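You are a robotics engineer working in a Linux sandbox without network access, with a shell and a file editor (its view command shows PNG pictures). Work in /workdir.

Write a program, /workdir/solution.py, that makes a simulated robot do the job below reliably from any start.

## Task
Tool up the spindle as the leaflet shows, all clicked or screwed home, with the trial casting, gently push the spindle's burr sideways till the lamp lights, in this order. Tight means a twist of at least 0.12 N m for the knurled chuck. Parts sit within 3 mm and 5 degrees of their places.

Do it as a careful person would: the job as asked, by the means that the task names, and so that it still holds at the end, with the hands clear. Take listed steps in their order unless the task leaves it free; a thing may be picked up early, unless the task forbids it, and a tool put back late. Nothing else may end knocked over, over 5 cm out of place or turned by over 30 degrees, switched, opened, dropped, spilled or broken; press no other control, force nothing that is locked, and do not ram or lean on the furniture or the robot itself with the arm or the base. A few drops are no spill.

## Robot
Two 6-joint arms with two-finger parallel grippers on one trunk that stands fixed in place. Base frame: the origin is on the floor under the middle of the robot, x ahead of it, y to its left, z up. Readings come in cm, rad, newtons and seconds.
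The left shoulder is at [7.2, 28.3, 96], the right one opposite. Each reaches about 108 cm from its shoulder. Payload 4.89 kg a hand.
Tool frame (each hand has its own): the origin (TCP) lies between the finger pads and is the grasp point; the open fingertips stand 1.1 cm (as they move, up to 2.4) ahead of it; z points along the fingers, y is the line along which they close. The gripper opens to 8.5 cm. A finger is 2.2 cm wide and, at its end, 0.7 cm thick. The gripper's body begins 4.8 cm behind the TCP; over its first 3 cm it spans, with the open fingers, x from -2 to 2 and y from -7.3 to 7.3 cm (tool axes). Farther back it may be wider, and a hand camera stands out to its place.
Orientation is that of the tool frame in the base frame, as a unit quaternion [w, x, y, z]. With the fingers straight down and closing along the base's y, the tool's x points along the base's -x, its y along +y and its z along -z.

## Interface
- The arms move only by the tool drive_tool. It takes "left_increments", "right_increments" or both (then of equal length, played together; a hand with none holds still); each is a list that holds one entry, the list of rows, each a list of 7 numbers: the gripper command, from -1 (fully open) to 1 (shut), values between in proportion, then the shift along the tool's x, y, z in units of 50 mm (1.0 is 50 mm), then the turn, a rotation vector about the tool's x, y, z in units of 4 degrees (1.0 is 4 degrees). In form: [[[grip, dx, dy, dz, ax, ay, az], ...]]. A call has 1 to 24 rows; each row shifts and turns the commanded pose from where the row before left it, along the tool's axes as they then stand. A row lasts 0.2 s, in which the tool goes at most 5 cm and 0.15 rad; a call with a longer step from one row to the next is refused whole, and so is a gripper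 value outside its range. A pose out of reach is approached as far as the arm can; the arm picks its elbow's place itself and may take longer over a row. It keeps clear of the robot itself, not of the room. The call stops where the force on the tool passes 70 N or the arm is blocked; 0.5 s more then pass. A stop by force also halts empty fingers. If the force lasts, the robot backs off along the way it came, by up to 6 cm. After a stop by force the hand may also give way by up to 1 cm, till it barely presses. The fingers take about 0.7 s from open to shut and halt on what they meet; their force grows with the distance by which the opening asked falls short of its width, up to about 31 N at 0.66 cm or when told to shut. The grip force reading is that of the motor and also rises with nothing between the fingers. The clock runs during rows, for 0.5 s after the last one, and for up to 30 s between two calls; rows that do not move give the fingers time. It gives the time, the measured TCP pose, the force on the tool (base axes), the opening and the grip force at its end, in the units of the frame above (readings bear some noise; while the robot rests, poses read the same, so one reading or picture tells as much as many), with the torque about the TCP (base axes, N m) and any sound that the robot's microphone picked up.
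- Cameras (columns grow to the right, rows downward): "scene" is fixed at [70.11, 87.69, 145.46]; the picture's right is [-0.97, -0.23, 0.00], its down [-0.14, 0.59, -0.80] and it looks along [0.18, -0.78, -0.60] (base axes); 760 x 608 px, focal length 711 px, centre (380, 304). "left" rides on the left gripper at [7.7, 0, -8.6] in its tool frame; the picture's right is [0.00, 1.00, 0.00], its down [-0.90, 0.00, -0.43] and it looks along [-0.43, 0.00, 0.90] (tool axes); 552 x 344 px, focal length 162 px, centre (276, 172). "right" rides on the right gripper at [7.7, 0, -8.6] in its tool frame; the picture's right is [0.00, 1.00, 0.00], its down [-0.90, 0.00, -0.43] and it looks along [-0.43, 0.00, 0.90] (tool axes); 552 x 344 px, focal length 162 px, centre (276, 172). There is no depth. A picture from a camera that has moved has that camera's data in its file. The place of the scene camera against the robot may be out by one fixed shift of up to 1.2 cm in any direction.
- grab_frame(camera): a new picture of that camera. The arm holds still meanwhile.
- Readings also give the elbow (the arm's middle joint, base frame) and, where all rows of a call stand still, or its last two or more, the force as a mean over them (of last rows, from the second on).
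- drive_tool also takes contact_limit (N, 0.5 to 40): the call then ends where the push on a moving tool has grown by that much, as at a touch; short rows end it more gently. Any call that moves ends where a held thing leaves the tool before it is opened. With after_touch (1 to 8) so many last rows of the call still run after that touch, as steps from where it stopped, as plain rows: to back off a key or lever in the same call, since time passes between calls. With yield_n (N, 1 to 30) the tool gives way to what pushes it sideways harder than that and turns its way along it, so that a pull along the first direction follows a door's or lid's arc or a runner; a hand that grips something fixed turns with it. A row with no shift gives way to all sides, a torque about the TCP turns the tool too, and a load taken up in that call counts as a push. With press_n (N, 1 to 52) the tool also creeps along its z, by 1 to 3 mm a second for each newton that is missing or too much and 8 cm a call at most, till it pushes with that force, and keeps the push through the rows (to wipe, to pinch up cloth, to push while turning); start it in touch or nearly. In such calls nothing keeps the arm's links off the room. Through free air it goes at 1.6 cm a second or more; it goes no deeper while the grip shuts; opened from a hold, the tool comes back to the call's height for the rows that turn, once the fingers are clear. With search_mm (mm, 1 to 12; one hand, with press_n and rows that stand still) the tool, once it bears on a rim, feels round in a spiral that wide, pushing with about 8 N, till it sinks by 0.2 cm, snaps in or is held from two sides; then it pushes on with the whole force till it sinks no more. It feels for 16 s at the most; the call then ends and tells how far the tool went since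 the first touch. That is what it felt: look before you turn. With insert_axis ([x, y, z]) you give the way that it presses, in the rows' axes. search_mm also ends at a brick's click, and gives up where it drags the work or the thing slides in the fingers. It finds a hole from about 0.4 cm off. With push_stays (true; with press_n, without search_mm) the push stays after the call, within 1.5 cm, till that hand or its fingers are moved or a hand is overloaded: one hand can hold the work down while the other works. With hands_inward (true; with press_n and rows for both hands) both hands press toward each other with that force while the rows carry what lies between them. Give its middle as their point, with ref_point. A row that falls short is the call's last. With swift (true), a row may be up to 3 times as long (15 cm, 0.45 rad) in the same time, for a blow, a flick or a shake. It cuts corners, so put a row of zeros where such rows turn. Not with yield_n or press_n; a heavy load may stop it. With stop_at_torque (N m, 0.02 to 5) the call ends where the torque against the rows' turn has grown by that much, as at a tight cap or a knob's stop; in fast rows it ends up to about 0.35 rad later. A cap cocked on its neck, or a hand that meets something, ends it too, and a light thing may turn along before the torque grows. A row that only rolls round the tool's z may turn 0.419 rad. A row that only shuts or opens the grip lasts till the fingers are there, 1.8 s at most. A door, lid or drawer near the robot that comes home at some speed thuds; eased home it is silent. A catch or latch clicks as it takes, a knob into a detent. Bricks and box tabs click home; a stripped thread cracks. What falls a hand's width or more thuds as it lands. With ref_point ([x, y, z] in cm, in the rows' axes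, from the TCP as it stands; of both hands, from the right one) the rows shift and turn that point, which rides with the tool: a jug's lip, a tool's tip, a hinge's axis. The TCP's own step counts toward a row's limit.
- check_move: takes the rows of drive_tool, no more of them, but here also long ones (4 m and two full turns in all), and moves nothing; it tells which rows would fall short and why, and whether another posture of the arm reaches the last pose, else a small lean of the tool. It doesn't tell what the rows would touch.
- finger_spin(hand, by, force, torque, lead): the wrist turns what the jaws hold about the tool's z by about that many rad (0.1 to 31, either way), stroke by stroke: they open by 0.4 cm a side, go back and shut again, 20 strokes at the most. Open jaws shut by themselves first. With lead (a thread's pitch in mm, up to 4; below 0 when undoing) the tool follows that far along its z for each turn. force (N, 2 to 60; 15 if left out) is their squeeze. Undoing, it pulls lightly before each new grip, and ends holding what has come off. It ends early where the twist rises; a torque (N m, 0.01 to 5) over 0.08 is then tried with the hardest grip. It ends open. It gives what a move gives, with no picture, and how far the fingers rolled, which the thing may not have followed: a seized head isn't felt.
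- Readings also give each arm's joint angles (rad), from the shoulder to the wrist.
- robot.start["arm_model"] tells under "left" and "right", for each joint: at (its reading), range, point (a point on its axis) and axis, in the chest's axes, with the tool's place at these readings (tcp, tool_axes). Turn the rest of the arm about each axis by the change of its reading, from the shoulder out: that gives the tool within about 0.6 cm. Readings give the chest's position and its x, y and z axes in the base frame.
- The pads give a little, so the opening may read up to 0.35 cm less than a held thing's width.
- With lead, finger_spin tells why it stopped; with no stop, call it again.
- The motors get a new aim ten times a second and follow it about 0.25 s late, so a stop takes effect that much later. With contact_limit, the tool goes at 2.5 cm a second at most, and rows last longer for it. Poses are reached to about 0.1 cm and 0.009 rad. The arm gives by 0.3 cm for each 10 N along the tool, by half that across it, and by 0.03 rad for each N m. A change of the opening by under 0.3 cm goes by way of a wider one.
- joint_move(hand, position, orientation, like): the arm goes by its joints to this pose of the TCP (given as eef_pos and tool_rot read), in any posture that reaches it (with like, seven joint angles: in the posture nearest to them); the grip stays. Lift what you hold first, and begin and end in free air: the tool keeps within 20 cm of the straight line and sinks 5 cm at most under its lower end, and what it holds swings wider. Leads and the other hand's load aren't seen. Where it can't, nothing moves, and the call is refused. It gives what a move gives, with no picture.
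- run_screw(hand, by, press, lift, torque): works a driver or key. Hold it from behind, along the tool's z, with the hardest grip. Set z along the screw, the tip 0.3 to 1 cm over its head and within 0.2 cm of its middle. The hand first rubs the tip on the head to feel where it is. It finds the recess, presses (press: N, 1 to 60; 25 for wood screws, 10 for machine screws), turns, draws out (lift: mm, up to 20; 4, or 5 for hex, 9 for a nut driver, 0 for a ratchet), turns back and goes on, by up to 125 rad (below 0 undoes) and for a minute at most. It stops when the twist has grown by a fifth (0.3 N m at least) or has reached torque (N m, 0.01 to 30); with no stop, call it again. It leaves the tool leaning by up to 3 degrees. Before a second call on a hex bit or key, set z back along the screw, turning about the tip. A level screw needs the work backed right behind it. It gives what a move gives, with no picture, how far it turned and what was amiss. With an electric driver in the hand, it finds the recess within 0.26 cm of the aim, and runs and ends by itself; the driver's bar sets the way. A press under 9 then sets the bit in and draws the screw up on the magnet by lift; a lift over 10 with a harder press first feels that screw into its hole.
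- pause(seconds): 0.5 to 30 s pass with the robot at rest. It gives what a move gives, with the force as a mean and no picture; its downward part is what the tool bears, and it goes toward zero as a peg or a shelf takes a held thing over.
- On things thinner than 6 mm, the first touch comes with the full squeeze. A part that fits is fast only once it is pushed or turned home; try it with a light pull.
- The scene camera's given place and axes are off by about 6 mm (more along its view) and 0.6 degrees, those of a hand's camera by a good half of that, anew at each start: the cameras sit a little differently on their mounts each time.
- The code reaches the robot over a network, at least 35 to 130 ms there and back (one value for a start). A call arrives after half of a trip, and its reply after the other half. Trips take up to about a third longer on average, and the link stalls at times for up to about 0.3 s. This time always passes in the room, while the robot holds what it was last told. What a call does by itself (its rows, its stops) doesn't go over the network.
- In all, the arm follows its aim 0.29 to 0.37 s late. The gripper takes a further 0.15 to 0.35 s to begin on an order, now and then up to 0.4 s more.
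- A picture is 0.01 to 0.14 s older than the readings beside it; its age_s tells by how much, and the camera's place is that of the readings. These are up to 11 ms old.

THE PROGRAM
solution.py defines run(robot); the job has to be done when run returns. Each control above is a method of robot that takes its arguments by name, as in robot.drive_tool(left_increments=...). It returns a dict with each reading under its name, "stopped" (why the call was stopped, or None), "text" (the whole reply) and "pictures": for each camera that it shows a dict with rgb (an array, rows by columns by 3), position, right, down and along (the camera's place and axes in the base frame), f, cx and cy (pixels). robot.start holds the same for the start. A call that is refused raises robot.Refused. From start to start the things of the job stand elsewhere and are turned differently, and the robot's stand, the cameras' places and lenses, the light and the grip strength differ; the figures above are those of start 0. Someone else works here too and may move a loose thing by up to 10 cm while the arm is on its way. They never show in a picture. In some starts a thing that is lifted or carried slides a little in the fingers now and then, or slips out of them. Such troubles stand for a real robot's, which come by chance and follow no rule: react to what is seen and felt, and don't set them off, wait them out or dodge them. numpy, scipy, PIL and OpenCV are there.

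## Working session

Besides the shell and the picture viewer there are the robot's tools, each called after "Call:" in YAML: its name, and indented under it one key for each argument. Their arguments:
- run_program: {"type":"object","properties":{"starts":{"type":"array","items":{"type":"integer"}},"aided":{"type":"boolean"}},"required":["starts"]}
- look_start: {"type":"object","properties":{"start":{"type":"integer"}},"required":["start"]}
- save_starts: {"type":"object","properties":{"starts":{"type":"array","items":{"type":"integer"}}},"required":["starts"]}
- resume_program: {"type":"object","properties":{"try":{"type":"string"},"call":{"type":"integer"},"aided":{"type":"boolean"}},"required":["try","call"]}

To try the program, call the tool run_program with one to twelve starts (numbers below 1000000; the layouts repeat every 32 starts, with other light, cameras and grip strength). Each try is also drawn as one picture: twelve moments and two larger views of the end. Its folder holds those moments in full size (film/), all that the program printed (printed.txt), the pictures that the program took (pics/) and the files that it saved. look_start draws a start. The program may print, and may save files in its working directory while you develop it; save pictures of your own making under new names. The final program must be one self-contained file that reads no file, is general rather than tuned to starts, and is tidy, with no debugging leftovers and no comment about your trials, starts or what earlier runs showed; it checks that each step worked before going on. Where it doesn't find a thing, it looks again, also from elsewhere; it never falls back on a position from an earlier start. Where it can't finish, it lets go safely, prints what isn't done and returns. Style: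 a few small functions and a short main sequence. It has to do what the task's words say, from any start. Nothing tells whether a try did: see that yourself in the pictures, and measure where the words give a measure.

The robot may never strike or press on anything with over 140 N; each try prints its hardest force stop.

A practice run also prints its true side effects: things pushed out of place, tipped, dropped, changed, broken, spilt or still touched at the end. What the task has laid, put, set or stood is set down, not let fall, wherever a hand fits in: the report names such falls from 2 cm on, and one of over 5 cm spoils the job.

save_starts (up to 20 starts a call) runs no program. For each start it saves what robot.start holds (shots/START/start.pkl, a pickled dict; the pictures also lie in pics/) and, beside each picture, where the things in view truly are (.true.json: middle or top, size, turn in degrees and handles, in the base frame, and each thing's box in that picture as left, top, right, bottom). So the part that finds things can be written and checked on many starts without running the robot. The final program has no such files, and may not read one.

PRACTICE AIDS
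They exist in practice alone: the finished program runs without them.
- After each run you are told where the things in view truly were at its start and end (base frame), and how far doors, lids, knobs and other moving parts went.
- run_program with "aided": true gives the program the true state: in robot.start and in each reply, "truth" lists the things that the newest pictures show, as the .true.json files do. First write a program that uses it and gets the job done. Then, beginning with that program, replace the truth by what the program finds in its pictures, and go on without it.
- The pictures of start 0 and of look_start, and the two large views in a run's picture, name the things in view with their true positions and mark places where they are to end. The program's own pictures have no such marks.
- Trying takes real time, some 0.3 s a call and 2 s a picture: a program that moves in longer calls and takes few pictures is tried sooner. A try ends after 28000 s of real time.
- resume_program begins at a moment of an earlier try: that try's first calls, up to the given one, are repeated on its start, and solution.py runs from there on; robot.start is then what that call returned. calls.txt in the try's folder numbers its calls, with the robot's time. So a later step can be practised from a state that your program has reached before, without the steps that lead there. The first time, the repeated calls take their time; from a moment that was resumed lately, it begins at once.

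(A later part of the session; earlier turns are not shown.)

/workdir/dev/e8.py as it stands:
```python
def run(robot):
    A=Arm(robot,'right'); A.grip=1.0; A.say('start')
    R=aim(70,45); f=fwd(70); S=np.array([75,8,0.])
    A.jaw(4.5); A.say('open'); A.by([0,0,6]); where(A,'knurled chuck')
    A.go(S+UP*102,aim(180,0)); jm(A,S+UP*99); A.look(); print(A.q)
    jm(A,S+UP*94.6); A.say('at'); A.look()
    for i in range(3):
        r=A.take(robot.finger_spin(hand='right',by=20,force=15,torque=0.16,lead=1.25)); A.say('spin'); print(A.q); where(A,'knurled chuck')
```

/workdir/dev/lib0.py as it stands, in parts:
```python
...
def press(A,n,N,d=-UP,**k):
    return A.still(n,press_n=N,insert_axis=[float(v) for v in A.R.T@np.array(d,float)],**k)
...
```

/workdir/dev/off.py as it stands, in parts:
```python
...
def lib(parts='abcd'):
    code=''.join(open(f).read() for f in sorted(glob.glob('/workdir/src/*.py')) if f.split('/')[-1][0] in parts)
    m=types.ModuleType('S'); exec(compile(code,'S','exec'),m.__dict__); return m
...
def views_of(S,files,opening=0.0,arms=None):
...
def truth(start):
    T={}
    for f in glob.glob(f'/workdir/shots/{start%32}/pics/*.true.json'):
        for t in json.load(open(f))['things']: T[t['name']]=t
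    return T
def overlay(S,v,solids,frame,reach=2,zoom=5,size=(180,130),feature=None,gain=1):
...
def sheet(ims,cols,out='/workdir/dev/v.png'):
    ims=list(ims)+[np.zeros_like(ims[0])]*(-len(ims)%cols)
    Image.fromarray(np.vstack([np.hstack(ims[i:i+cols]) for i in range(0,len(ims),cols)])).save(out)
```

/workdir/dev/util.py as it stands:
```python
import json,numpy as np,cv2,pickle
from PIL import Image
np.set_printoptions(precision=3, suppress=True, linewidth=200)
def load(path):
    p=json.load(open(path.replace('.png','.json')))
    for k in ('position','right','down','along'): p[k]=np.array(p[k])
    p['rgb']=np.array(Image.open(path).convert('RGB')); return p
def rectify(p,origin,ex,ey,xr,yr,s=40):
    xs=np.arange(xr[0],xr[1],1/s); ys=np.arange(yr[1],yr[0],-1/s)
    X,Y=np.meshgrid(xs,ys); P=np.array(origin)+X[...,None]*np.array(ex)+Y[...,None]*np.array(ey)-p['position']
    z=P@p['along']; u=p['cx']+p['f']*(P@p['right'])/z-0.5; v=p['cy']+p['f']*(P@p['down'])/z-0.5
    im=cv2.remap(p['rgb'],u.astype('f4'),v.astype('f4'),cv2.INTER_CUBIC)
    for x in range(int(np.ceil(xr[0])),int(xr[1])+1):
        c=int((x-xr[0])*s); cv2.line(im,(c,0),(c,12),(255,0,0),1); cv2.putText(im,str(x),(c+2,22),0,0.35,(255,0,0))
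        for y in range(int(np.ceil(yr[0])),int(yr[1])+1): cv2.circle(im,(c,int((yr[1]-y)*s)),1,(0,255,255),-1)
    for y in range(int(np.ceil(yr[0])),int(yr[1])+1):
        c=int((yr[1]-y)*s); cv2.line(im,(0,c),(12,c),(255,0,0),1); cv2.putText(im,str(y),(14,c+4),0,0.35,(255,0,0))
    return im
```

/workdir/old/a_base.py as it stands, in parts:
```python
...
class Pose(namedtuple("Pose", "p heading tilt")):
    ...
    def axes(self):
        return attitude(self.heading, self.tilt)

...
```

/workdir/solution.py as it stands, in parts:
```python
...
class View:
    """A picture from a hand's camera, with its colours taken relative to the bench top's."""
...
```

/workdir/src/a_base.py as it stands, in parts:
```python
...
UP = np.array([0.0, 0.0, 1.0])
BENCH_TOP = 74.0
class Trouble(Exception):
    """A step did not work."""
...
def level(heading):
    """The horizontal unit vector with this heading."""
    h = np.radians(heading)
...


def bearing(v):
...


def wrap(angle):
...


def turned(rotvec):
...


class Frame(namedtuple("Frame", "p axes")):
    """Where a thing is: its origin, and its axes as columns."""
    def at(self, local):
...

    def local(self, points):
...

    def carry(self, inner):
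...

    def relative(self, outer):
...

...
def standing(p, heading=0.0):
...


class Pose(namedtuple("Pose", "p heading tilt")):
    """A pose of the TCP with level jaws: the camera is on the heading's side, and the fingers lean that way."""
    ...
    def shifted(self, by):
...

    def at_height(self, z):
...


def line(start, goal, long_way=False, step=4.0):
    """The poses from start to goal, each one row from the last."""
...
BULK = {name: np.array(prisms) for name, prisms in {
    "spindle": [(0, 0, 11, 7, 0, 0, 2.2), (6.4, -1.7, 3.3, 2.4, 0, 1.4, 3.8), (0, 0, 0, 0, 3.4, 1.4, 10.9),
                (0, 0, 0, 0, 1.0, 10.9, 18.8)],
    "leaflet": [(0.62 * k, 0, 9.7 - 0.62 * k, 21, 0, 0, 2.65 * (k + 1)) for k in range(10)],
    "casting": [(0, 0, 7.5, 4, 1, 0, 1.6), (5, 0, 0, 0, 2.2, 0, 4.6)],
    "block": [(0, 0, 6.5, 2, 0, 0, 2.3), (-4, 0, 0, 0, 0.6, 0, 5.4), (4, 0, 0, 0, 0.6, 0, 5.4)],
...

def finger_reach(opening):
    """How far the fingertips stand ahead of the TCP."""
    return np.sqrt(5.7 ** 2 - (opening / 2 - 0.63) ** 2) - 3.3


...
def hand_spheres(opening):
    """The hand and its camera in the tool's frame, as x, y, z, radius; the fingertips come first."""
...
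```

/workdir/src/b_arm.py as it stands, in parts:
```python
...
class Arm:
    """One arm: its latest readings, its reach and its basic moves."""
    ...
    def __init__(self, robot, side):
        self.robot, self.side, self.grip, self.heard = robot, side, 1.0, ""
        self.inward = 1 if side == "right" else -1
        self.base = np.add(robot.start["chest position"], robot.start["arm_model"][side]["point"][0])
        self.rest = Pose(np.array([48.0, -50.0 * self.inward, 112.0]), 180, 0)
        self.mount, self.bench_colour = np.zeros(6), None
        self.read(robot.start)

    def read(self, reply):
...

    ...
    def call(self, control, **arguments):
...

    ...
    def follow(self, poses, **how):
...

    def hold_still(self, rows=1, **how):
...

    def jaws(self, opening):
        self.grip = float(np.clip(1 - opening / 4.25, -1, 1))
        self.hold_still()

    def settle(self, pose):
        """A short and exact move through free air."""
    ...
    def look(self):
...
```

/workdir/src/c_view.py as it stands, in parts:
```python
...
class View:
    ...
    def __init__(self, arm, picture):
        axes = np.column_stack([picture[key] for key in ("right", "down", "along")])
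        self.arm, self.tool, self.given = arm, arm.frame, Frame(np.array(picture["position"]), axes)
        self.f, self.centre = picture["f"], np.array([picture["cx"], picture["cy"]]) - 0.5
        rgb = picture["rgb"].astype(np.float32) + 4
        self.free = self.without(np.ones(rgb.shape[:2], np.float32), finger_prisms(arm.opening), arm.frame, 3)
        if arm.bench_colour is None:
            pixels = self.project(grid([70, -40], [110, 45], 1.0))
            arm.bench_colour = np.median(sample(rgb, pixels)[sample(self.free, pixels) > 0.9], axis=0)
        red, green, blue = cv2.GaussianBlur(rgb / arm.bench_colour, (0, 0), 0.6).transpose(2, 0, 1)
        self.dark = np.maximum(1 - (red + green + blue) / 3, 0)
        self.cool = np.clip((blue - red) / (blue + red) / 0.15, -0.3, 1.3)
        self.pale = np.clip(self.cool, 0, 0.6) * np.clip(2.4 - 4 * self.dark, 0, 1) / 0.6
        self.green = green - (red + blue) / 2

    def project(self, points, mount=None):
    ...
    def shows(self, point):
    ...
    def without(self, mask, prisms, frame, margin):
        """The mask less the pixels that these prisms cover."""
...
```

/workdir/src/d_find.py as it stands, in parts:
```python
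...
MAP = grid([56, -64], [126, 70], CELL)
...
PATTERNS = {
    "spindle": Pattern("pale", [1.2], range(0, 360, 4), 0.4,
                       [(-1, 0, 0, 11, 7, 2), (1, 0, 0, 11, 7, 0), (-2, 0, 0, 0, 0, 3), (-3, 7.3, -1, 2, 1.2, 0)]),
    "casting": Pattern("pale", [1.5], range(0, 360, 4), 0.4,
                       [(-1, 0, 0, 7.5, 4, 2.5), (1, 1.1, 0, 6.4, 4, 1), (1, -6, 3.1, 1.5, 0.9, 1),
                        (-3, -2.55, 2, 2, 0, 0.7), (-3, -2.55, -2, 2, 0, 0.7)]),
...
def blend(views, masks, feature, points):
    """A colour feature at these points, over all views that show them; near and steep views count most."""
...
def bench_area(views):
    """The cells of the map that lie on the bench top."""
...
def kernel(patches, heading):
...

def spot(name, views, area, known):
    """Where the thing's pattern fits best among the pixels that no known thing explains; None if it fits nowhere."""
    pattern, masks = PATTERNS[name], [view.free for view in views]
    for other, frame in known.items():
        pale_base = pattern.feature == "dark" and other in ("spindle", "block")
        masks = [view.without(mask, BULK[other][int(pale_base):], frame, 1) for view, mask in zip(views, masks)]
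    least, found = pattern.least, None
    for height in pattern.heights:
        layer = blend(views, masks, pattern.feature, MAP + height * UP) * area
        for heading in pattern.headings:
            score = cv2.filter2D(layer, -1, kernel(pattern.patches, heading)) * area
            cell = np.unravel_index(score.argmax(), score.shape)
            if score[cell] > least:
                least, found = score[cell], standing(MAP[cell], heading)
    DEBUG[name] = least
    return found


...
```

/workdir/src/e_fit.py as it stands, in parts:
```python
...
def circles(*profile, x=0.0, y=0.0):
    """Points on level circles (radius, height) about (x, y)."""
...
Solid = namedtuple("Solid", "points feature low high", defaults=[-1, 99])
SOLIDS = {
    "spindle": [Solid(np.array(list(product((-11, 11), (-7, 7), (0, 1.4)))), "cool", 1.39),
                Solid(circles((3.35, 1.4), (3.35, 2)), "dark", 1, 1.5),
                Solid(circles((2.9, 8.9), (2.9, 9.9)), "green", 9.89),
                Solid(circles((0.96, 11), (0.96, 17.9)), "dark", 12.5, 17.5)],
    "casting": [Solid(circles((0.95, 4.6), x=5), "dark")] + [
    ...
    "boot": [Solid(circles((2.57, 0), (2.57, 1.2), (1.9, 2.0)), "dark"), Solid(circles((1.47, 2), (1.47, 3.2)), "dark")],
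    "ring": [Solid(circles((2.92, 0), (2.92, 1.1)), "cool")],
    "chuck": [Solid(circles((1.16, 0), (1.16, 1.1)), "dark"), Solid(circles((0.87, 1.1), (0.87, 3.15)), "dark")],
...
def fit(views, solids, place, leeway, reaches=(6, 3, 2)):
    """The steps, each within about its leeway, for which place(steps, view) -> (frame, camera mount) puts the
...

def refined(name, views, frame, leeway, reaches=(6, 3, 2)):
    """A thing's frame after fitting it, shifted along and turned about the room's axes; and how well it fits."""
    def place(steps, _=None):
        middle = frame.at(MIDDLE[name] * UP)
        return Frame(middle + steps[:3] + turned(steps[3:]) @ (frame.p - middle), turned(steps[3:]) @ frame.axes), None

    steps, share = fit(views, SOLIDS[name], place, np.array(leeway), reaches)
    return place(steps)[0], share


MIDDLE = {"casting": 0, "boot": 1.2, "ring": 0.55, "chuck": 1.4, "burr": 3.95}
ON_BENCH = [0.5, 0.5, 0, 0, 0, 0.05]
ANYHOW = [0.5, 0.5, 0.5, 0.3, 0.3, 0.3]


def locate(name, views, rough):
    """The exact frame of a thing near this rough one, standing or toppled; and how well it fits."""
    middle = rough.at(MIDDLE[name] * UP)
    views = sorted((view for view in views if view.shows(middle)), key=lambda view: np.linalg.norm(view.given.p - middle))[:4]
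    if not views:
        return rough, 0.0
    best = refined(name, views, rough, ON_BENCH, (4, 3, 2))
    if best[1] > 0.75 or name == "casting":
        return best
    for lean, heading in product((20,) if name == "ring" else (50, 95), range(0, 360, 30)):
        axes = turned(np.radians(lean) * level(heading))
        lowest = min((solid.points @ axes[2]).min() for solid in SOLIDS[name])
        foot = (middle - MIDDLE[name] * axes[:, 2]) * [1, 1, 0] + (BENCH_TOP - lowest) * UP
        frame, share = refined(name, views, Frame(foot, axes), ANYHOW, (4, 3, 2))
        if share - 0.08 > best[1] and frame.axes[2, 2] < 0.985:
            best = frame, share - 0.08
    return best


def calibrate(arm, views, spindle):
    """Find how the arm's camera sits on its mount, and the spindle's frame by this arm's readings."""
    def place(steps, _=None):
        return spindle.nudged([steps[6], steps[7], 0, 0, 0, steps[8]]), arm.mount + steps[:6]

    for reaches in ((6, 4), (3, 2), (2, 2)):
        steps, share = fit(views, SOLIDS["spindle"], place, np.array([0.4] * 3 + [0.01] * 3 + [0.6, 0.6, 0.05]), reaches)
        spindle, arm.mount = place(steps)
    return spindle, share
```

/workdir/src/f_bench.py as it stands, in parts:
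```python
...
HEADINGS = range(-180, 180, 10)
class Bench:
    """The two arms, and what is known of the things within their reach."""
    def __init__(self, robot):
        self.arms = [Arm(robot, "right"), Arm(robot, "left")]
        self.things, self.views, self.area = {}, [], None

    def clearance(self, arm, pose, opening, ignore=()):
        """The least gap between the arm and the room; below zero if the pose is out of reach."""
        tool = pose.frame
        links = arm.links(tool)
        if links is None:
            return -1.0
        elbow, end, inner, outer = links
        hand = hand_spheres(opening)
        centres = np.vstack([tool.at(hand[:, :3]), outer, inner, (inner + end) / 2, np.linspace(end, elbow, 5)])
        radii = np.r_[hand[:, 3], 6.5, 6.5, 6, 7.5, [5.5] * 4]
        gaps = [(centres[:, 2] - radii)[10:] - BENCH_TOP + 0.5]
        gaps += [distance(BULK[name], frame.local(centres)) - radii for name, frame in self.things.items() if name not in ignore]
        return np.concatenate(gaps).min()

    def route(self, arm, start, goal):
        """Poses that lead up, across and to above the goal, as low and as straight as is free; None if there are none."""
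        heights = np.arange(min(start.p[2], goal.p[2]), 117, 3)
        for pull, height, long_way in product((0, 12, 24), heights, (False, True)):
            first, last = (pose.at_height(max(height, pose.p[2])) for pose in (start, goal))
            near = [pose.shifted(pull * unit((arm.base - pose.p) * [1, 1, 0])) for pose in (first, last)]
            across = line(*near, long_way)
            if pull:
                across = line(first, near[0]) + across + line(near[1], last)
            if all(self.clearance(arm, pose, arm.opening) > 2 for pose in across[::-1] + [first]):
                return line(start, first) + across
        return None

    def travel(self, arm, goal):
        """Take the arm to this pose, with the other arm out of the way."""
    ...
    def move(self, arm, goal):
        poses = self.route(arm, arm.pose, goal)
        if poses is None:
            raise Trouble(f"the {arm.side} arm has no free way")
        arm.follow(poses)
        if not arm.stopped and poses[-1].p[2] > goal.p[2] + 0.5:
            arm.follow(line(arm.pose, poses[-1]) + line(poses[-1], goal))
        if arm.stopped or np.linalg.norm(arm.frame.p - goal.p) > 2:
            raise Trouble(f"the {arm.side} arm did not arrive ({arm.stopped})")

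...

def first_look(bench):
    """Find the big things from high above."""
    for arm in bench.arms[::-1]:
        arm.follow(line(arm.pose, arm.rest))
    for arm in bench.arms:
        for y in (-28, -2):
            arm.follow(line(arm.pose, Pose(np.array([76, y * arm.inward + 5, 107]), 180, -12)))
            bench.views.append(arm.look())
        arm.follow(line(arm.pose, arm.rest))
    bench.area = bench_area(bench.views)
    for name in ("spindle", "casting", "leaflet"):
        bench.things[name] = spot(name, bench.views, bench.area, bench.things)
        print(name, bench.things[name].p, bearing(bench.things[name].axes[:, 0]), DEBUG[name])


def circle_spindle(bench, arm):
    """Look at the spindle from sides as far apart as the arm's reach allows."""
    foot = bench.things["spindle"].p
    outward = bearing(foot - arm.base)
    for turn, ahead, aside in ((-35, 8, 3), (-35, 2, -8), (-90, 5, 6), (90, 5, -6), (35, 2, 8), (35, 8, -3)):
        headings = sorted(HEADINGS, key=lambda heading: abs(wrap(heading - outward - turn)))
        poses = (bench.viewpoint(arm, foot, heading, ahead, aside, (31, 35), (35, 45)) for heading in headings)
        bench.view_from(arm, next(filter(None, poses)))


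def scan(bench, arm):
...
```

```bash
cd /workdir && cp -r src src_old1 && python3 - <<'EOF'
import re
# ---- finding: several candidates, eroded area
p='src/d_find.py'; s=open(p).read()
a=s.index('def spot(')
s=s[:a]+'''def spots(name, views, area, known):
    """The few places where the thing's pattern fits best among the pixels that no known thing explains."""
    pattern, masks = PATTERNS[name], [view.free for view in views]
    for other, frame in known.items():
        pale_base = pattern.feature == "dark" and other in ("spindle", "block")
        masks = [view.without(mask, BULK[other][int(pale_base):], frame, 1) for view, mask in zip(views, masks)]
    layers = [blend(views, masks, pattern.feature, MAP + height * UP) * area for height in pattern.heights]
    scores = np.array([np.max([cv2.filter2D(layer, -1, kernel(pattern.patches, heading)) for layer in layers], axis=0)
                       for heading in pattern.headings]) * ndimage.binary_erosion(area, iterations=4)
    found = []
    while scores.max() > pattern.least and len(found) < 4:
        turn, *cell = np.unravel_index(scores.argmax(), scores.shape)
        found.append(standing(MAP[tuple(cell)], pattern.headings[turn]))
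        scores[:, np.linalg.norm(MAP - found[-1].p, axis=2) < 2.5] = 0
    return found
'''
open(p,'w').write(s)
EOF
cat > dev/t8.py <<'EOF'
from off import *
S=lib('abcde')
NAMES=dict(spindle='test spindle',casting='trial casting',boot='rubber boot',ring='clamp ring',chuck='knurled chuck',burr='round burr',leaflet='leaflet',block='')
ims=[]
for d in sys.argv[1:]:
    st=int(d.split('start')[1])
    V,arms=views_of(S,sorted(f for f in glob.glob(f'{d}/pics/*.png') if '000_' not in f)); T=truth(st)
    t=time.time(); area=S.bench_area(V[:4]); known={}
    g=S.spots('spindle',V[:4],area,{})[0]
    for side,arm in arms.items():
        sp,sh=S.calibrate(arm,[v for v in V if v.arm is arm][:8],g); print(st,side,sp.p[:2]-T['test spindle']['centre'][:2],round(sh,2))
    known['spindle']=sp
    for n in list(S.PATTERNS)[1:]:
        F=S.spots(n,V[4:] if n!='leaflet' else V[:4],area,known)
        if not F: print(st,n,'none'); continue
        R=[S.locate(n,V,f) if n in S.SOLIDS else (f,0) for f in F]
        f,sh=max(R,key=lambda r:r[1])
        if n in ('burr','ring'):
            mid=f.at(S.MIDDLE[n]*S.UP)
            W=sorted((v for v in V if v.shows(mid)),key=lambda v:np.linalg.norm(v.given.p-mid))
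            ims+=[overlay(S,v,S.SOLIDS[n],f,zoom=4,size=(60,60)) for v in W[:3]]
        known[n]=f; tr=T.get(NAMES[n])
        c=f.at([0,0,tr['size'][2]/2]) if tr else 0
        print(st,n,[round(r[1],2) for r in R],f.p,'tilt',round(np.degrees(np.arccos(min(1,f.axes[2,2])))),round(S.bearing(f.axes[:,0]),1),(c-tr['centre'],tr['yaw'],tr['tilt']) if tr else '',round(time.time()-t,1))
sheet(ims,6)
EOF
cd dev && python3 t8.py ../runs/020_start2 ../runs/019_start4 ../runs/020_start13 ../runs/019_start0 2>&1 | cut -c1-170
```

```text
2 left [-0.035 -0.114] 0.85
2 right [0.115 0.002] 0.77
2 casting [np.float32(0.9), np.float32(0.08), np.float32(0.42)] [89.979 38.05  74.   ] tilt 0 -175.3 (array([-0.021, -0.05 ,  0.   ]), -176.0, 0) 9.1
2 leaflet [0, 0, 0, 0] [115.25  30.5   74.  ] tilt 0 -12.0  11.0
2 boot [np.float32(0.71)] [ 99.891 -12.002  74.   ] tilt 0 2.9 (array([-0.009, -0.002,  0.   ]), 36.0, 0) 17.5
2 block [0, 0, 0, 0] [ 91.25 -26.    74.  ] tilt 0 88.0  19.3
2 ring [np.float32(0.65), np.float32(0.08), np.float32(0.04)] [ 72.696 -34.995  74.   ] tilt 0 -1.4 (array([ 0.196, -0.095,  0.05 ]), -151.0, 0) 28.2
2 chuck [np.float32(0.88)] [ 97.997 -21.937  74.   ] tilt 0 -0.1 (array([-0.003, -0.037,  0.   ]), 8.0, 0) 29.1
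2 burr [np.float32(0.24), np.float32(0.64), np.float32(0.32), np.float32(0.27)] [ 92.609 -35.08   74.05 ] tilt 52 -12.0 (array([ 0.187, -0.054, -0.068]), -81.0, 52) 55.2
4 left [-0.004  0.011] 0.81
4 right [-0.116  0.071] 0.85
4 casting [np.float32(0.85), np.float32(0.39)] [86.059 22.927 74.   ] tilt 0 -116.1 (array([-0.041,  0.027,  0.   ]), -116.0, 0) 9.5
4 leaflet [0, 0, 0, 0] [114.5   24.25  74.  ] tilt 0 6.0  11.5
4 boot [np.float32(0.82)] [ 71.951 -26.078  74.   ] tilt 0 0.9 (array([-0.049,  0.022,  0.   ]), -24.0, 0) 12.2
4 block [0, 0, 0] [ 86.25 -31.    74.  ] tilt 0 92.0  13.7
4 ring [np.float32(0.58), np.float32(0.17), np.float32(0.2), np.float32(0.2)] [90.042 -3.691 74.319] tilt 10 6.2 (array([ 0.002, -0.068,  0.36 ]), -95.0, 0) 26.4
4 chuck [np.float32(0.9), np.float32(0.37), np.float32(0.23), np.float32(0.24)] [ 79.048 -32.383  74.   ] tilt 0 0.0 (array([-0.052,  0.117,  0.   ]), 74.0, 0) 45.3
4 burr [np.float32(0.79), np.float32(0.0), np.float32(0.34), np.float32(0.31)] [ 85.01  -23.863  74.   ] tilt 0 0.1 (array([-0.09 ,  0.137,  0.   ]), 161.0, 0) 59.2
13 left [-0.006  0.015] 0.85
13 right [-0.019  0.154] 0.81
13 casting [np.float32(0.86), np.float32(0.39), np.float32(0.14)] [84.077 23.006 74.   ] tilt 0 -35.2 (array([-0.023,  0.006,  0.   ]), -35.0, 0) 9.3
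13 leaflet [0, 0, 0, 0] [110.5  29.   74. ] tilt 0 -12.0  11.4
13 boot [np.float32(0.83)] [ 67.428 -32.023  74.   ] tilt 0 5.1 (array([0.028, 0.077, 0.   ]), 91.0, 0) 12.4
13 block [0, 0, 0] [ 86.25 -30.75  74.  ] tilt 0 92.0  14.0
13 ring [np.float32(0.8), np.float32(0.09), np.float32(0.06), np.float32(0.06)] [89.723  5.676 74.   ] tilt 0 -0.3 (array([0.023, 0.076, 0.05 ]), -173.0, 0) 23.3
13 chuck [np.float32(0.83), np.float32(0.23)] [ 92.976 -12.172  74.   ] tilt 0 1.0 (array([-0.024,  0.128,  0.   ]), -8.0, 0) 28.4
13 burr [np.float32(0.85), np.float32(0.29), np.float32(0.22), np.float32(0.2)] [ 83.698 -37.243  74.   ] tilt 0 -0.1 (array([-0.002,  0.157,  0.   ]), -156.0, 0) 43.0
0 left [-0.076 -0.102] 0.79
0 right [ 0.094 -0.038] 0.77
0 casting [np.float32(0.7), np.float32(0.32), np.float32(0.13), np.float32(0.05)] [85.73  27.373 74.   ] tilt 0 173.0 (array([-0.07 , -0.127,  0.   ]), 173.0, 0) 6.9
0 leaflet [0, 0, 0, 0] [115.75  29.5   74.  ] tilt 0 -15.0  8.3
0 boot [np.float32(0.81)] [ 72.247 -27.568  74.   ] tilt 0 5.7 (array([ 0.047, -0.068,  0.   ]), -175.0, 0) 8.8
0 block [0, 0, 0, 0] [ 91.5 -21.   74. ] tilt 0 92.0  9.8
0 ring [np.float32(0.55), np.float32(0.04), np.float32(0.05)] [ 72.845 -15.036  74.   ] tilt 0 0.1 (array([ 0.045, -0.136,  0.05 ]), 118.0, 0) 17.9
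0 chuck [np.float32(0.89), np.float32(0.24), np.float32(0.22)] [96.986 13.131 74.   ] tilt 0 0.0 (array([-0.014, -0.069,  0.   ]), -36.0, 0) 30.4
0 burr [np.float32(0.86), np.float32(0.34), np.float32(0.32), np.float32(0.32)] [89.98  15.314 74.   ] tilt 0 -0.6 (array([-0.02 , -0.086,  0.   ]), 91.0, 0) 44.5
```

View /workdir/dev/v.png

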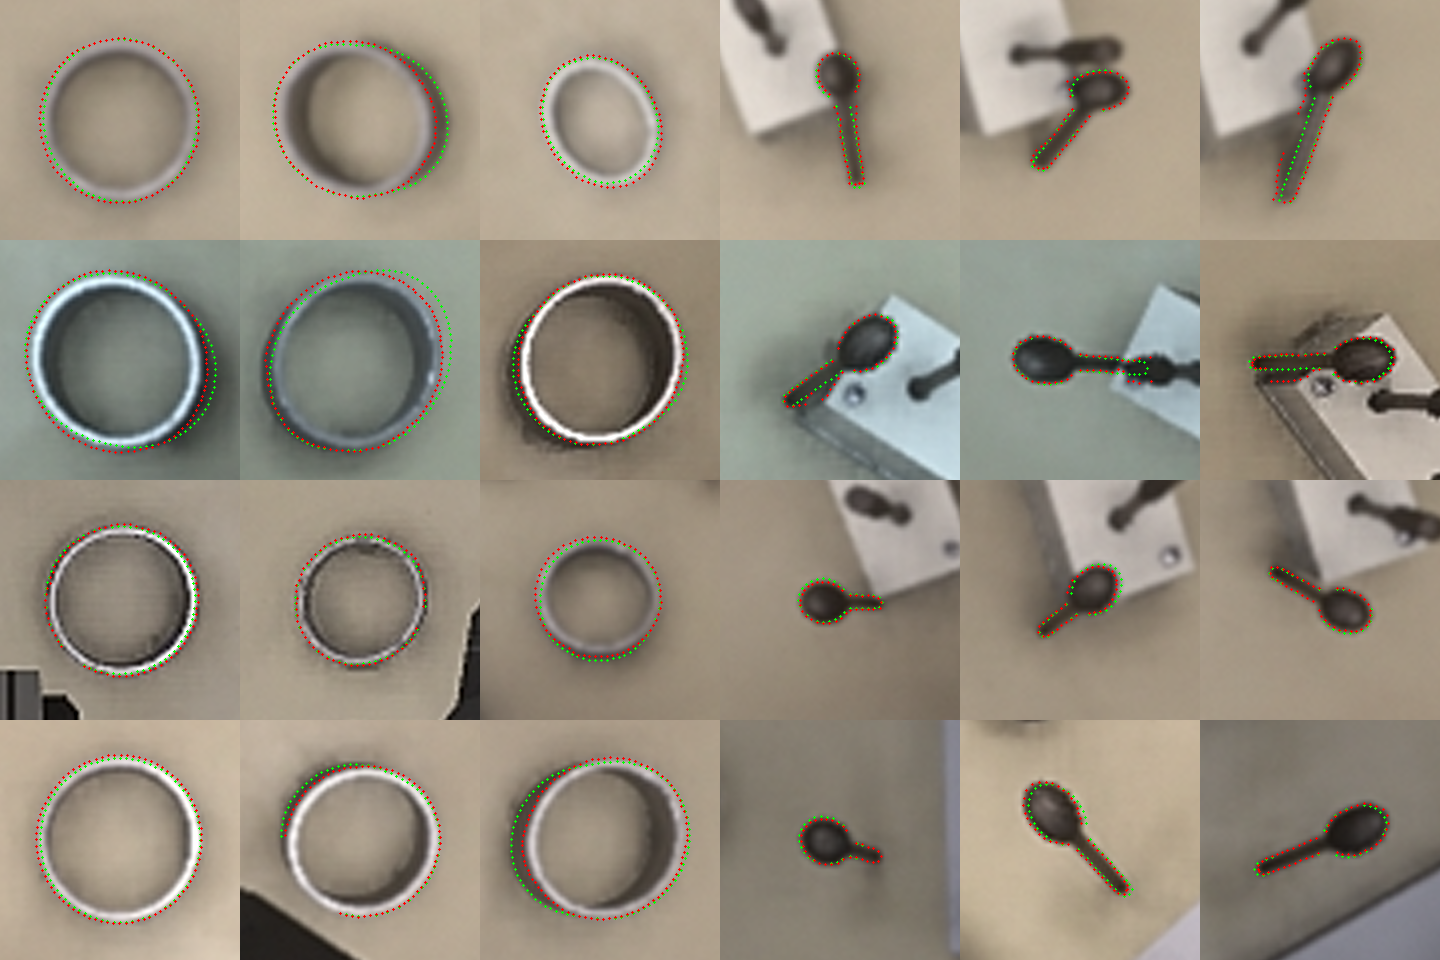

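```bash
cd /workdir && python3 - <<'EOF'
p='src/c_view.py'; s=open(p).read()
s=s.replace("        self.green = green - (red + blue) / 2\n","        self.green, self.warm = green - (red + blue) / 2, -self.cool\n")
open(p,'w').write(s)
p='src/e_fit.py'; s=open(p).read()
s=s.replace('''"ring": [Solid(circles((2.92, 0), (2.92, 1.1)), "cool")],''','''"ring": [Solid(circles((2.98, 1.1)), "cool"), Solid(circles((2.55, 1.1)), "warm")],''')
a=s.index('def refined('); b=s.index('def calibrate(')
s=s[:a]+'''MIDDLE = {"casting": 0, "boot": 1.2, "ring": 0.55, "chuck": 1.4, "burr": 3.95}
ON_BENCH = np.array([0.5, 0.5, 0, 0, 0, 0.05])
ANYHOW = np.array([0.5, 0.5, 0.5, 0.3, 0.3, 0.3])
Sighting = namedtuple("Sighting", "share frame")


def refined(name, views, frame, leeway, reaches=(4, 3, 2), axes=np.eye(3)):
    """Fit a thing to the views by shifting its middle along these axes and turning it about them."""
    def place(steps, _=None):
        middle, turn = frame.at(MIDDLE[name] * UP), turned(axes @ steps[3:])
        return Frame(middle + axes @ steps[:3] + turn @ (frame.p - middle), turn @ frame.axes), None

    steps, share = fit(views, SOLIDS[name], place, leeway, reaches)
    return Sighting(share, place(steps)[0])


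def toppled(name, middle):
    """Ways in which the part may lie or lean with its middle over this point."""
    for lean, heading in [*product((20,) if name == "ring" else (50, 95), range(0, 360, 30)), (180, 0)]:
        axes = turned(np.radians(lean) * level(heading))
        lowest = min((solid.points @ axes[2]).min() for solid in SOLIDS[name])
        yield Frame((middle - MIDDLE[name] * axes[:, 2]) * [1, 1, 0] + (BENCH_TOP - lowest) * UP, axes)


def locate(name, views, roughs):
    """The best sighting of a thing at any of these rough places, standing or else toppled."""
    def nearest(frame):
        showing = [view for view in views if view.shows(frame.at(MIDDLE[name] * UP))]
        return sorted(showing, key=lambda view: np.linalg.norm(view.given.p - frame.p))[:4]

    places = [(rough, nearest(rough)) for rough in roughs if nearest(rough)]
    found = [Sighting(0, None)] + [refined(name, near, rough, ON_BENCH) for rough, near in places]
    for rough, near in places:
        if name != "casting" and max(share for share, _ in found) < 0.65:
            tried = [refined(name, near, frame, ANYHOW) for frame in toppled(name, rough.p)]
            found += [Sighting(share - 0.08, frame) for share, frame in tried if frame.axes[2, 2] < 0.97]
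    return max(found, key=lambda sighting: sighting.share)


'''+s[b:]
open(p,'w').write(s)
EOF
sed -i 's/R=\[S.locate(n,V,f) if n in S.SOLIDS else (f,0) for f in F\]/sh,f=S.locate(n,V,F) if n in S.SOLIDS else (0,F[0])/; /f,sh=max(R/d; s/\[round(r\[1\],2) for r in R\]/round(float(sh),2)/' dev/t8.py
cd dev && python3 t8.py ../runs/020_start2 ../runs/019_start4 ../runs/020_start13 ../runs/019_start0 ../runs/019_start6 ../runs/020_start16 2>&1 | cut -c1-170 | grep -v "leaflet\|block"
```

```text
2 left [-0.035 -0.114] 0.85
2 right [0.115 0.002] 0.77
2 casting 0.9 [89.979 38.05  74.   ] tilt 0 -175.3 (array([-0.021, -0.05 ,  0.   ]), -176.0, 0) 6.4
2 boot 0.71 [ 99.891 -12.002  74.   ] tilt 0 2.9 (array([-0.009, -0.002,  0.   ]), 36.0, 0) 8.2
2 ring 0.58 [ 72.672 -34.924  75.929] tilt 178 -0.0 (array([ 0.155, -0.03 ,  0.879]), -151.0, 0) 15.9
2 chuck 0.88 [ 97.997 -21.937  74.   ] tilt 0 -0.1 (array([-0.003, -0.037,  0.   ]), 8.0, 0) 16.5
2 burr 0.64 [ 92.609 -35.08   74.05 ] tilt 52 -12.0 (array([ 0.187, -0.054, -0.068]), -81.0, 52) 31.6
4 left [-0.004  0.011] 0.81
4 right [-0.116  0.071] 0.85
4 casting 0.85 [86.059 22.927 74.   ] tilt 0 -116.1 (array([-0.041,  0.027,  0.   ]), -116.0, 0) 5.7
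4 boot 0.82 [ 71.951 -26.078  74.   ] tilt 0 0.9 (array([-0.049,  0.022,  0.   ]), -24.0, 0) 7.3
4 ring 0.66 [90.083 -3.738 76.042] tilt 179 5.5 (array([-0.02 , -0.046,  0.992]), -95.0, 0) 11.3
4 chuck 0.9 [ 79.048 -32.383  74.   ] tilt 0 0.0 (array([-0.052,  0.117,  0.   ]), 74.0, 0) 12.2
4 burr 0.79 [ 85.01  -23.863  74.   ] tilt 0 0.1 (array([-0.09 ,  0.137,  0.   ]), 161.0, 0) 13.8
13 left [-0.006  0.015] 0.85
13 right [-0.019  0.154] 0.81
13 casting 0.86 [84.077 23.006 74.   ] tilt 0 -35.2 (array([-0.023,  0.006,  0.   ]), -35.0, 0) 6.1
13 boot 0.83 [ 67.428 -32.023  74.   ] tilt 0 5.1 (array([0.028, 0.077, 0.   ]), 91.0, 0) 7.8
13 ring 0.78 [89.682  5.631 74.   ] tilt 0 -1.1 (array([-0.018,  0.031,  0.05 ]), -173.0, 0) 9.8
13 chuck 0.83 [ 92.976 -12.172  74.   ] tilt 0 1.0 (array([-0.024,  0.128,  0.   ]), -8.0, 0) 10.4
13 burr 0.85 [ 83.698 -37.243  74.   ] tilt 0 -0.1 (array([-0.002,  0.157,  0.   ]), -156.0, 0) 12.3
0 left [-0.076 -0.102] 0.79
0 right [ 0.094 -0.038] 0.77
0 casting 0.7 [85.73  27.373 74.   ] tilt 0 173.0 (array([-0.07 , -0.127,  0.   ]), 173.0, 0) 6.3
0 boot 0.81 [ 72.247 -27.568  74.   ] tilt 0 5.7 (array([ 0.047, -0.068,  0.   ]), -175.0, 0) 8.1
0 ring 0.82 [ 72.855 -14.902  74.   ] tilt 0 1.5 (array([ 0.055, -0.002,  0.05 ]), 118.0, 0) 10.2
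0 chuck 0.89 [96.986 13.131 74.   ] tilt 0 0.0 (array([-0.014, -0.069,  0.   ]), -36.0, 0) 11.0
0 burr 0.86 [89.98  15.314 74.   ] tilt 0 -0.6 (array([-0.02 , -0.086,  0.   ]), 91.0, 0) 13.4
6 left [-0.045  0.027] 0.85
6 right [-0.075 -0.09 ] 0.81
6 casting 0.85 [81.872 30.212 74.   ] tilt 0 26.9 (array([-0.028,  0.012,  0.   ]), 27.0, 0) 9.1
6 boot 0.82 [ 71.58  -35.401  74.   ] tilt 0 4.8 (array([-0.12 , -0.101,  0.   ]), -40.0, 0) 11.5
6 ring 0.73 [93.331  2.226 74.   ] tilt 0 0.8 (array([-0.169, -0.074,  0.05 ]), -124.0, 0) 13.7
6 chuck 0.93 [ 93.682 -15.134  74.   ] tilt 0 1.1 (array([-0.018, -0.034,  0.   ]), -132.0, 0) 15.0
6 burr 0.9 [63.791 -5.741 74.   ] tilt 0 0.8 (array([-0.109, -0.041,  0.   ]), 78.0, 0) 17.3
16 left [-0.016  0.069] 0.84
16 right [-0.109 -0.015] 0.83
16 casting 0.85 [73.352 25.987 74.   ] tilt 0 92.1 (array([-0.048, -0.013,  0.   ]), 92.0, 0) 8.9
16 boot 0.82 [ 69.018 -28.892  74.   ] tilt 0 2.0 (array([-0.082,  0.008,  0.   ]), -58.0, 0) 11.4
16 ring 0.68 [ 88.249 -11.684  74.   ] tilt 0 -0.1 (array([-0.151,  0.016,  0.05 ]), 30.0, 0) 14.0
16 chuck 0.95 [ 99.66  -35.292  74.   ] tilt 0 -0.5 (array([-0.04 ,  0.008,  0.   ]), -66.0, 0) 15.1
16 burr 0.88 [92.054  1.504 74.   ] tilt 0 0.3 (array([-0.046,  0.104,  0.   ]), 139.0, 0) 17.8
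```

```bash
cd /workdir && python3 - <<'EOF'
p='src/e_fit.py'; s=open(p).read()
s=s.replace('''"ring": [Solid(circles((2.98, 1.1)), "cool"), Solid(circles((2.55, 1.1)), "warm")],''','''"ring": [Solid(circles((2.98, 0.95)), "cool"), Solid(circles((2.55, 0.95)), "warm")],''')
s=s.replace('''    for lean, heading in [*product((20,) if name == "ring" else (50, 95), range(0, 360, 30)), (180, 0)]:
''','''    for lean, heading in product(LEANS[name], range(0, 360, 30)):
''')
s=s.replace('''        axes = turned(np.radians(lean) * level(heading))
        lowest = min((solid.points @ axes[2]).min() for solid in SOLIDS[name])
        yield Frame((middle - MIDDLE[name] * axes[:, 2]) * [1, 1, 0] + (BENCH_TOP - lowest) * UP, axes)
''','''        axes = turned(np.radians(lean) * level(heading))
        lowest = min((solid.points @ axes[2]).min() for solid in SOLIDS[name])
        if lean < 180 or heading == 0:
            yield Frame((middle - MIDDLE[name] * axes[:, 2]) * [1, 1, 0] + (BENCH_TOP - lowest) * UP, axes)
''')
s=s.replace('''ON_BENCH = ''','''LEANS = {"casting": (), "boot": (115, 180), "ring": (20,), "chuck": (98, 180), "burr": (50, 83)}
ON_BENCH = ''',1)
s=s.replace('''if name != "casting" and max(share for share, _ in found) < 0.65:''','''if max(share for share, _ in found) < 0.6:''')
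open(p,'w').write(s)

p='src/b_arm.py'; s=open(p).read()
s=s.replace("self.mount, self.bench_colour = np.zeros(6), None","self.mount, self.bench_colour, self.spindle, self.load = np.zeros(6), None, None, None")
s=s.replace('''    def jaws(self''','''    def press(self, force, way, rows, **how):
        """Creep this way until the push has reached the force."""
        self.hold_still(rows, press_n=force, insert_axis=(way @ self.frame.axes).tolist(), **how)

    def jaws(self''')
open(p,'w').write(s)

p='src/a_base.py'; s=open(p).read()
s=s.replace('''def finger_reach(''','''def spheres(prisms, frame):
    """Spheres that fill the prisms, as x, y, z, radius."""
    return np.array([(*frame.at([x + i * length, y + j * width, z]), radius)
                     for x, y, length, width, radius, *heights in prisms for z in heights
                     for i in np.linspace(-1, 1, int(length) + 1) for j in np.linspace(-1, 1, int(width) + 1)])


def finger_reach(''')
open(p,'w').write(s)

p='src/f_bench.py'; s=open(p).read()
s=s.replace('''        hand = hand_spheres(opening)
''','''        hand = hand_spheres(opening)
        if arm.load:
            hand = np.vstack([hand, spheres(BULK[arm.load.name], arm.load.frame)])
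''')
s=s.replace("heights = np.arange(min(start.p[2], goal.p[2]), 117, 3)","heights = np.arange(max(min(start.p[2], goal.p[2]), BENCH_TOP + 10), 117, 3)")
s=s.replace('''        arm.follow(poses)
        if not arm.stopped and''','''        arm.follow(poses)
        if not arm.stopped and''')
a=s.index('def first_look'); b=s.index('def circle_spindle')
s=s[:a]+'''def first_look(bench):
    """Find the big things from high above."""
    for arm in bench.arms[::-1]:
        arm.follow(line(arm.pose, arm.rest))
    for arm in bench.arms:
        for y in (-28, -2):
            arm.follow(line(arm.pose, Pose(np.array([76, y * arm.inward + 5, 107]), 180, -12)))
            bench.views.append(arm.look())
        arm.follow(line(arm.pose, arm.rest))
    bench.area = bench_area(bench.views)
    for name in ("spindle", "casting", "leaflet"):
        bench.things[name] = spots(name, bench.views, bench.area, bench.things)[0]


'''+s[b:]
s+='''

def place_things(bench, names):
    """Find these things in the latest views."""
    for name in names:
        bench.things.pop(name, None)
    for name in (name for name in PATTERNS if name in names):
        roughs = spots(name, bench.views, bench.area, bench.things)
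        if name in SOLIDS:
            share, frame = locate(name, bench.views, roughs)
            roughs = [frame] * int(share > 0.42)
        if roughs:
            bench.things[name] = roughs[0]


def survey(bench):
    first_look(bench)
    for arm in bench.arms:
        circle_spindle(bench, arm)
        arm.spindle, _ = calibrate(arm, [view for view in bench.views if view.arm is arm], bench.things["spindle"])
        scan(bench, arm)
    bench.things["spindle"] = arm.spindle
    del bench.views[:4]
    place_things(bench, ["block"] + bench.loose)


def search(bench):
    """Look over the bench anew for the things that lie loose."""
    bench.views = []
    for arm in bench.arms:
        scan(bench, arm)
    place_things(bench, bench.loose)
'''
s=s.replace('''        self.things, self.views, self.area = {}, [], None
''','''        self.things, self.views, self.area = {}, [], None
        self.loose = ["boot", "ring", "chuck", "burr", "casting"]
''')
open(p,'w').write(s)
EOF
cat > src/g_job.py <<'EOF'


# ---------------------------------------------------------------- picking things up

# How a thing is held: its width and the height of the grip, and the tilts of the hand, best first, that suit it upright.
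Grip = namedtuple("Grip", "width height leans")
GRIPS = {
    "boot": Grip(5.15, 0.7, (45, 37, -45)),
    "ring": Grip(5.8, 0.62, (45, 37, -45)),
    "chuck": Grip(2.37, 0.62, (45, 35, 25, 55, 65, -45)),
    "burr": Grip(1.62, 3.95, (10, 0, 20, 58, 65, 75)),
    "casting": Grip(4.1, 2.9, (0, 10, 20)),
}
# Heights on the spindle: where a part's foot first meets it, and where the foot is put.
ENTRY = {"boot": 18.8, "ring": 18.8, "chuck": 18.8, "burr": 21.1}
SEAT = {"boot": 9.9, "ring": 9.9, "chuck": 18.5, "burr": 19.3}
Load = namedtuple("Load", "name frame")


def grip_pose(name, frame, heading, lean):
    """The pose that has the thing as deep in the pads as its foot and the bench top allow."""
    grip, axis = GRIPS[name], frame.axes[:, 2]
    tilt = wrap(lean - np.degrees(np.arctan2(axis @ level(heading), axis[2])))
    pose = Pose(frame.at([5 * (name == "casting"), 0, grip.height]), heading, tilt)
    reach, (cos, sin, _) = finger_reach(grip.width), np.abs(level(lean))
    inset = min(1.1, (grip.height - 0.15) / (cos + sin))
    pose = pose.shifted(pose.frame.axes @ [np.sign(lean) * (1.1 - inset), 0, inset - reach])
    tips = pose.frame.at([[-1.1, 0, reach], [1.1, 0, reach]])
    return pose.shifted(max(BENCH_TOP + 0.15 - tips[:, 2].min(), 0) * UP)


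def holding(held, foot, heading):
    """The pose that holds a thing upright with its foot at this point."""
    pose = Pose(foot, heading, np.degrees(np.arctan2(held.axes[0, 2], -held.axes[2, 2])))
    return pose.shifted(-pose.frame.axes @ held.p)


def fitting_headings(bench, arm, name, held):
    """The headings at which the arm can put the part on the spindle."""
    feet = arm.spindle.at(np.outer([SEAT[name], ENTRY[name] + 6], UP))
    return [heading for heading in HEADINGS
            if all(bench.clearance(arm, holding(held, foot, heading), 7, ["spindle"]) > 1 for foot in feet)]


def grip_headings(name, frame):
    if name == "casting":
        return [bearing(frame.axes[:, 0]) + side + skew for side in (-90, 90) for skew in (0, -10, 10)]
    if frame.axes[2, 2] < 0.97 and frame.axes[2, 2] > -0.97:
        return [bearing(frame.axes[:, 2]) + side for side in (0, 180)]
    return HEADINGS


def best_grasp(bench, name):
    """The arm, heading and lean with which the thing is best taken."""
    frame, options = bench.things[name], []
    for arm, (rank, lean), heading in product(bench.arms, enumerate(GRIPS[name].leans), grip_headings(name, frame)):
        pose = grip_pose(name, frame, heading, lean)
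        gap = min(bench.clearance(arm, pose.shifted(lift * UP), GRIPS[name].width + 1.8, [name]) for lift in (0, 3, 7))
        if gap > 0.1:
            cost = 0.3 * rank + 1.5 / min(gap, 2.5) + np.linalg.norm(pose.p - arm.base) / 30
            options.append((cost + abs(wrap(heading - bearing(pose.p - arm.base))) / 200, arm, heading, lean, pose))
    for _, arm, heading, lean, pose in sorted(options, key=lambda option: option[0]):
        if name == "casting" or fitting_headings(bench, arm, name, pose.frame.relative(frame)):
            if bench.route(arm, arm.pose, pose.shifted(6 * UP)):
                return arm, heading, lean
    raise Trouble(f"no hand can take the {name}")


def check_grip(arm):
    if abs(arm.opening - GRIPS[arm.load.name].width) > 0.4:
        raise Trouble(f"the {arm.load.name} is not in the hand")


def pick(bench, name):
    """Take the thing off the bench, and tell which arm holds it."""
    if name not in bench.things:
        raise Trouble(f"the {name} was not found")
    arm, heading, lean = best_grasp(bench, name)
    bench.travel(arm, grip_pose(name, bench.things[name], heading, lean).shifted(6 * UP))
    arm.jaws(GRIPS[name].width + 1.8)
    for height in (2.0, 0):
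        share, frame = refined(name, [arm.look()], bench.things[name], ON_BENCH, (6, 3, 2))
        if share < 0.4:
            raise Trouble(f"the {name} is not where it was")
        bench.things[name] = frame
        arm.settle(grip_pose(name, frame, heading, lean).shifted(height * UP))
    arm.jaws(0)
    arm.load = Load(name, arm.frame.relative(bench.things.pop(name)))
    check_grip(arm)
    arm.follow(line(arm.pose, arm.pose.shifted(5 * UP), step=2))
    check_grip(arm)
    return arm


IN_HAND = np.array([0.2, 0.1, 0.2, 0.02, 0.05, 0.02])


def inspect_load(arm):
    """See how the thing sits in the fingers."""
    name, held = arm.load
    share, frame = refined(name, [arm.look()], arm.frame.carry(held), IN_HAND, (6, 3, 2), arm.frame.axes)
    arm.load = Load(name, arm.frame.relative(frame))
    return share


# ---------------------------------------------------------------- the steps of the job

def foot_height(arm):
    return arm.frame.carry(arm.load.frame).p[2] - BENCH_TOP


def let_go(arm):
    name, arm.load = arm.load.name, None
    arm.jaws(GRIPS[name].width + 1.8)


def rise(arm, height):
    arm.follow(line(arm.pose, arm.pose.at_height(max(BENCH_TOP + height, arm.frame.p[2])), step=2))


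def put_on(bench, name):
    """Take a part to the spindle and push it down to its seat."""
    arm = pick(bench, name)
    inspect_load(arm)
    headings = fitting_headings(bench, arm, name, arm.load.frame)
    heading = headings[np.argmin([abs(wrap(h - np.median(headings))) for h in headings])]
    bench.travel(arm, holding(arm.load.frame, arm.spindle.at((ENTRY[name] + 2) * UP), heading))
    check_grip(arm)
    inspect_load(arm)
    arm.settle(holding(arm.load.frame, arm.spindle.at((ENTRY[name] + 0.4) * UP), heading))
    arm.look()
    arm.heard = ""
    for force in (3, 3, 3, 3, 3, 4, 4, 6, 8):
        arm.press(force, -UP, 16, yield_n=1.5)
        if "snap" in arm.heard or name == "chuck" and foot_height(arm) < SEAT[name] + 0.15:
            break
    else:
        arm.look()
        raise Trouble(f"the {name} did not go home")
    let_go(arm)
    rise(arm, 29)
    arm.look()
    bench.loose.remove(name)


def screw_chuck(bench):
    options = [(arm, Pose(arm.spindle.at(20.6 * UP), heading, 0)) for arm in bench.arms for heading in HEADINGS]
    options = [(arm, pose) for arm, pose in options if bench.clearance(arm, pose.shifted(6 * UP), 4.5) > 1]
    arm, pose = min(options, key=lambda o: np.linalg.norm(o[1].p - o[0].base) + abs(wrap(o[1].heading - 180)) / 20)
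    bench.travel(arm, pose.shifted(6 * UP))
    arm.jaws(4.2)
    arm.settle(pose.shifted(3 * UP))
    arm.settle(pose)
    for _ in range(4):
        arm.call("finger_spin", hand=arm.side, by=20, force=15, torque=0.18, lead=1.25)
        if "twist" in str(arm.stopped):
            break
    arm.jaws(4.2)
    rise(arm, 29)
    arm.look()


def run(robot):
    bench = Bench(robot)
    survey(bench)
    for name in ("boot", "ring", "chuck", "burr"):
        put_on(bench, name)
        if name == "chuck":
            screw_chuck(bench)
EOF
cat > dev/log.py <<'EOF'


# ======== development logging
import time as _time, traceback as _tb
np.set_printoptions(precision=2, suppress=True, linewidth=220)
_N = dict(boot='rubber boot', ring='clamp ring', chuck='knurled chuck', burr='round burr', casting='trial casting', spindle='test spindle')
_H = dict(boot=1.6, ring=0.55, chuck=1.58, burr=2.37, casting=2.3, spindle=5.45)
_T, _C = {}, [0]
def _err(name, frame):
    t = _T.get(_N.get(name))
    if t is None or frame is None: return 'no truth'
    return f"err {frame.at(_H[name] * UP) - t['centre']} tilt est {np.degrees(np.arccos(np.clip(frame.axes[2, 2], -1, 1))):.1f} true {t.get('tilt')}"
def _call(self, control, **arguments):
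    r = getattr(self.robot, control)(**arguments); self.read(r); _C[0] += 1
    extra = [l for l in r['text'].split('\n') if not l.startswith(("left_", "right_", "chest", "t:", "right joints", "left joints"))]
    how = {k: v for k, v in arguments.items() if k in ('press_n', 'yield_n', 'search_mm', 'contact_limit', 'by', 'torque')}
    if self.load or extra or how:
        n = len(arguments.get(self.side + '_increments', [[]])[0])
        foot = '' if not self.load else f"foot {self.frame.carry(self.load.frame).p - self.spindle.p}"
        print(f"  #{_C[0]} t{r['t']:.1f} {self.side[0]} {control[:5]}{n} {how or ''} p{self.frame.p} h{self.pose.heading:.0f} t{self.pose.tilt:.0f} F{self.force} w{self.opening} {foot}", ' / '.join(extra))
def _look(self):
    r = self.robot.grab_frame(camera=self.side); _C[0] += 1
    _T.clear(); _T.update({t['name']: t for t in r.get('truth') or []})
    if self.load:
        t = _T.get(_N[self.load.name])
        if t: print(f"  #{_C[0]} look: held {self.load.name} true-spindle {np.array(t['centre']) - _S[0] if _S[0] is not None else ''} tilt {t.get('tilt')} in tool {self.frame.local(np.array(t['centre']))}")
    elif self.spindle is not None and np.linalg.norm((self.frame.p - self.spindle.p)[:2]) < 4:
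        print(f"  #{_C[0]} look:", [(k, t['centre'], t.get('tilt')) for k, t in _T.items() if np.linalg.norm((np.array(t['centre']) - self.spindle.p)[:2]) < 3 and 'gimbal' not in k], [t['now'] for t in _T.values() if 'now' in t])
    if 'test spindle' in _T: _S[0] = np.array(_T['test spindle']['centre']) * [1, 1, 0] + 74 * UP
    return View(self, r["pictures"][self.side])
_S = [None]
Arm.call, Arm.look = _call, _look
def _wrap(fname, after):
    f = globals()[fname]
    def g(*a, **k):
        r = f(*a, **k); after(r, *a, **k); return r
    globals()[fname] = g
_wrap('refined', lambda r, name, views, *a, **k: len(views) == 1 and a[1] is not ANYHOW and print(f"  #{_C[0]} fit {name} share {r.share:.2f}", _err(name, r.frame)))
_wrap('calibrate', lambda r, arm, *a: print('calib', arm.side, round(r[1], 2), r[0].p - (_S[0] if _S[0] is not None else 0), arm.mount * [1, 1, 1, 57, 57, 57]))
_wrap('locate', lambda r, name, *a: print('locate', name, round(r.share, 2), r.frame and r.frame.p, r.frame and r.frame.axes[:, 2]))
_wrap('best_grasp', lambda r, bench, name: print(f'#{_C[0]} grasp', name, r[0].side, r[1], r[2]))
_run = run
def run(robot):
    try: _run(robot)
    except Exception: _tb.print_exc(file=__import__('sys').stdout)
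EOF
cat src/*.py dev/log.py > solution.py && python3 -c "import solution"
```

```text
(no output)
```

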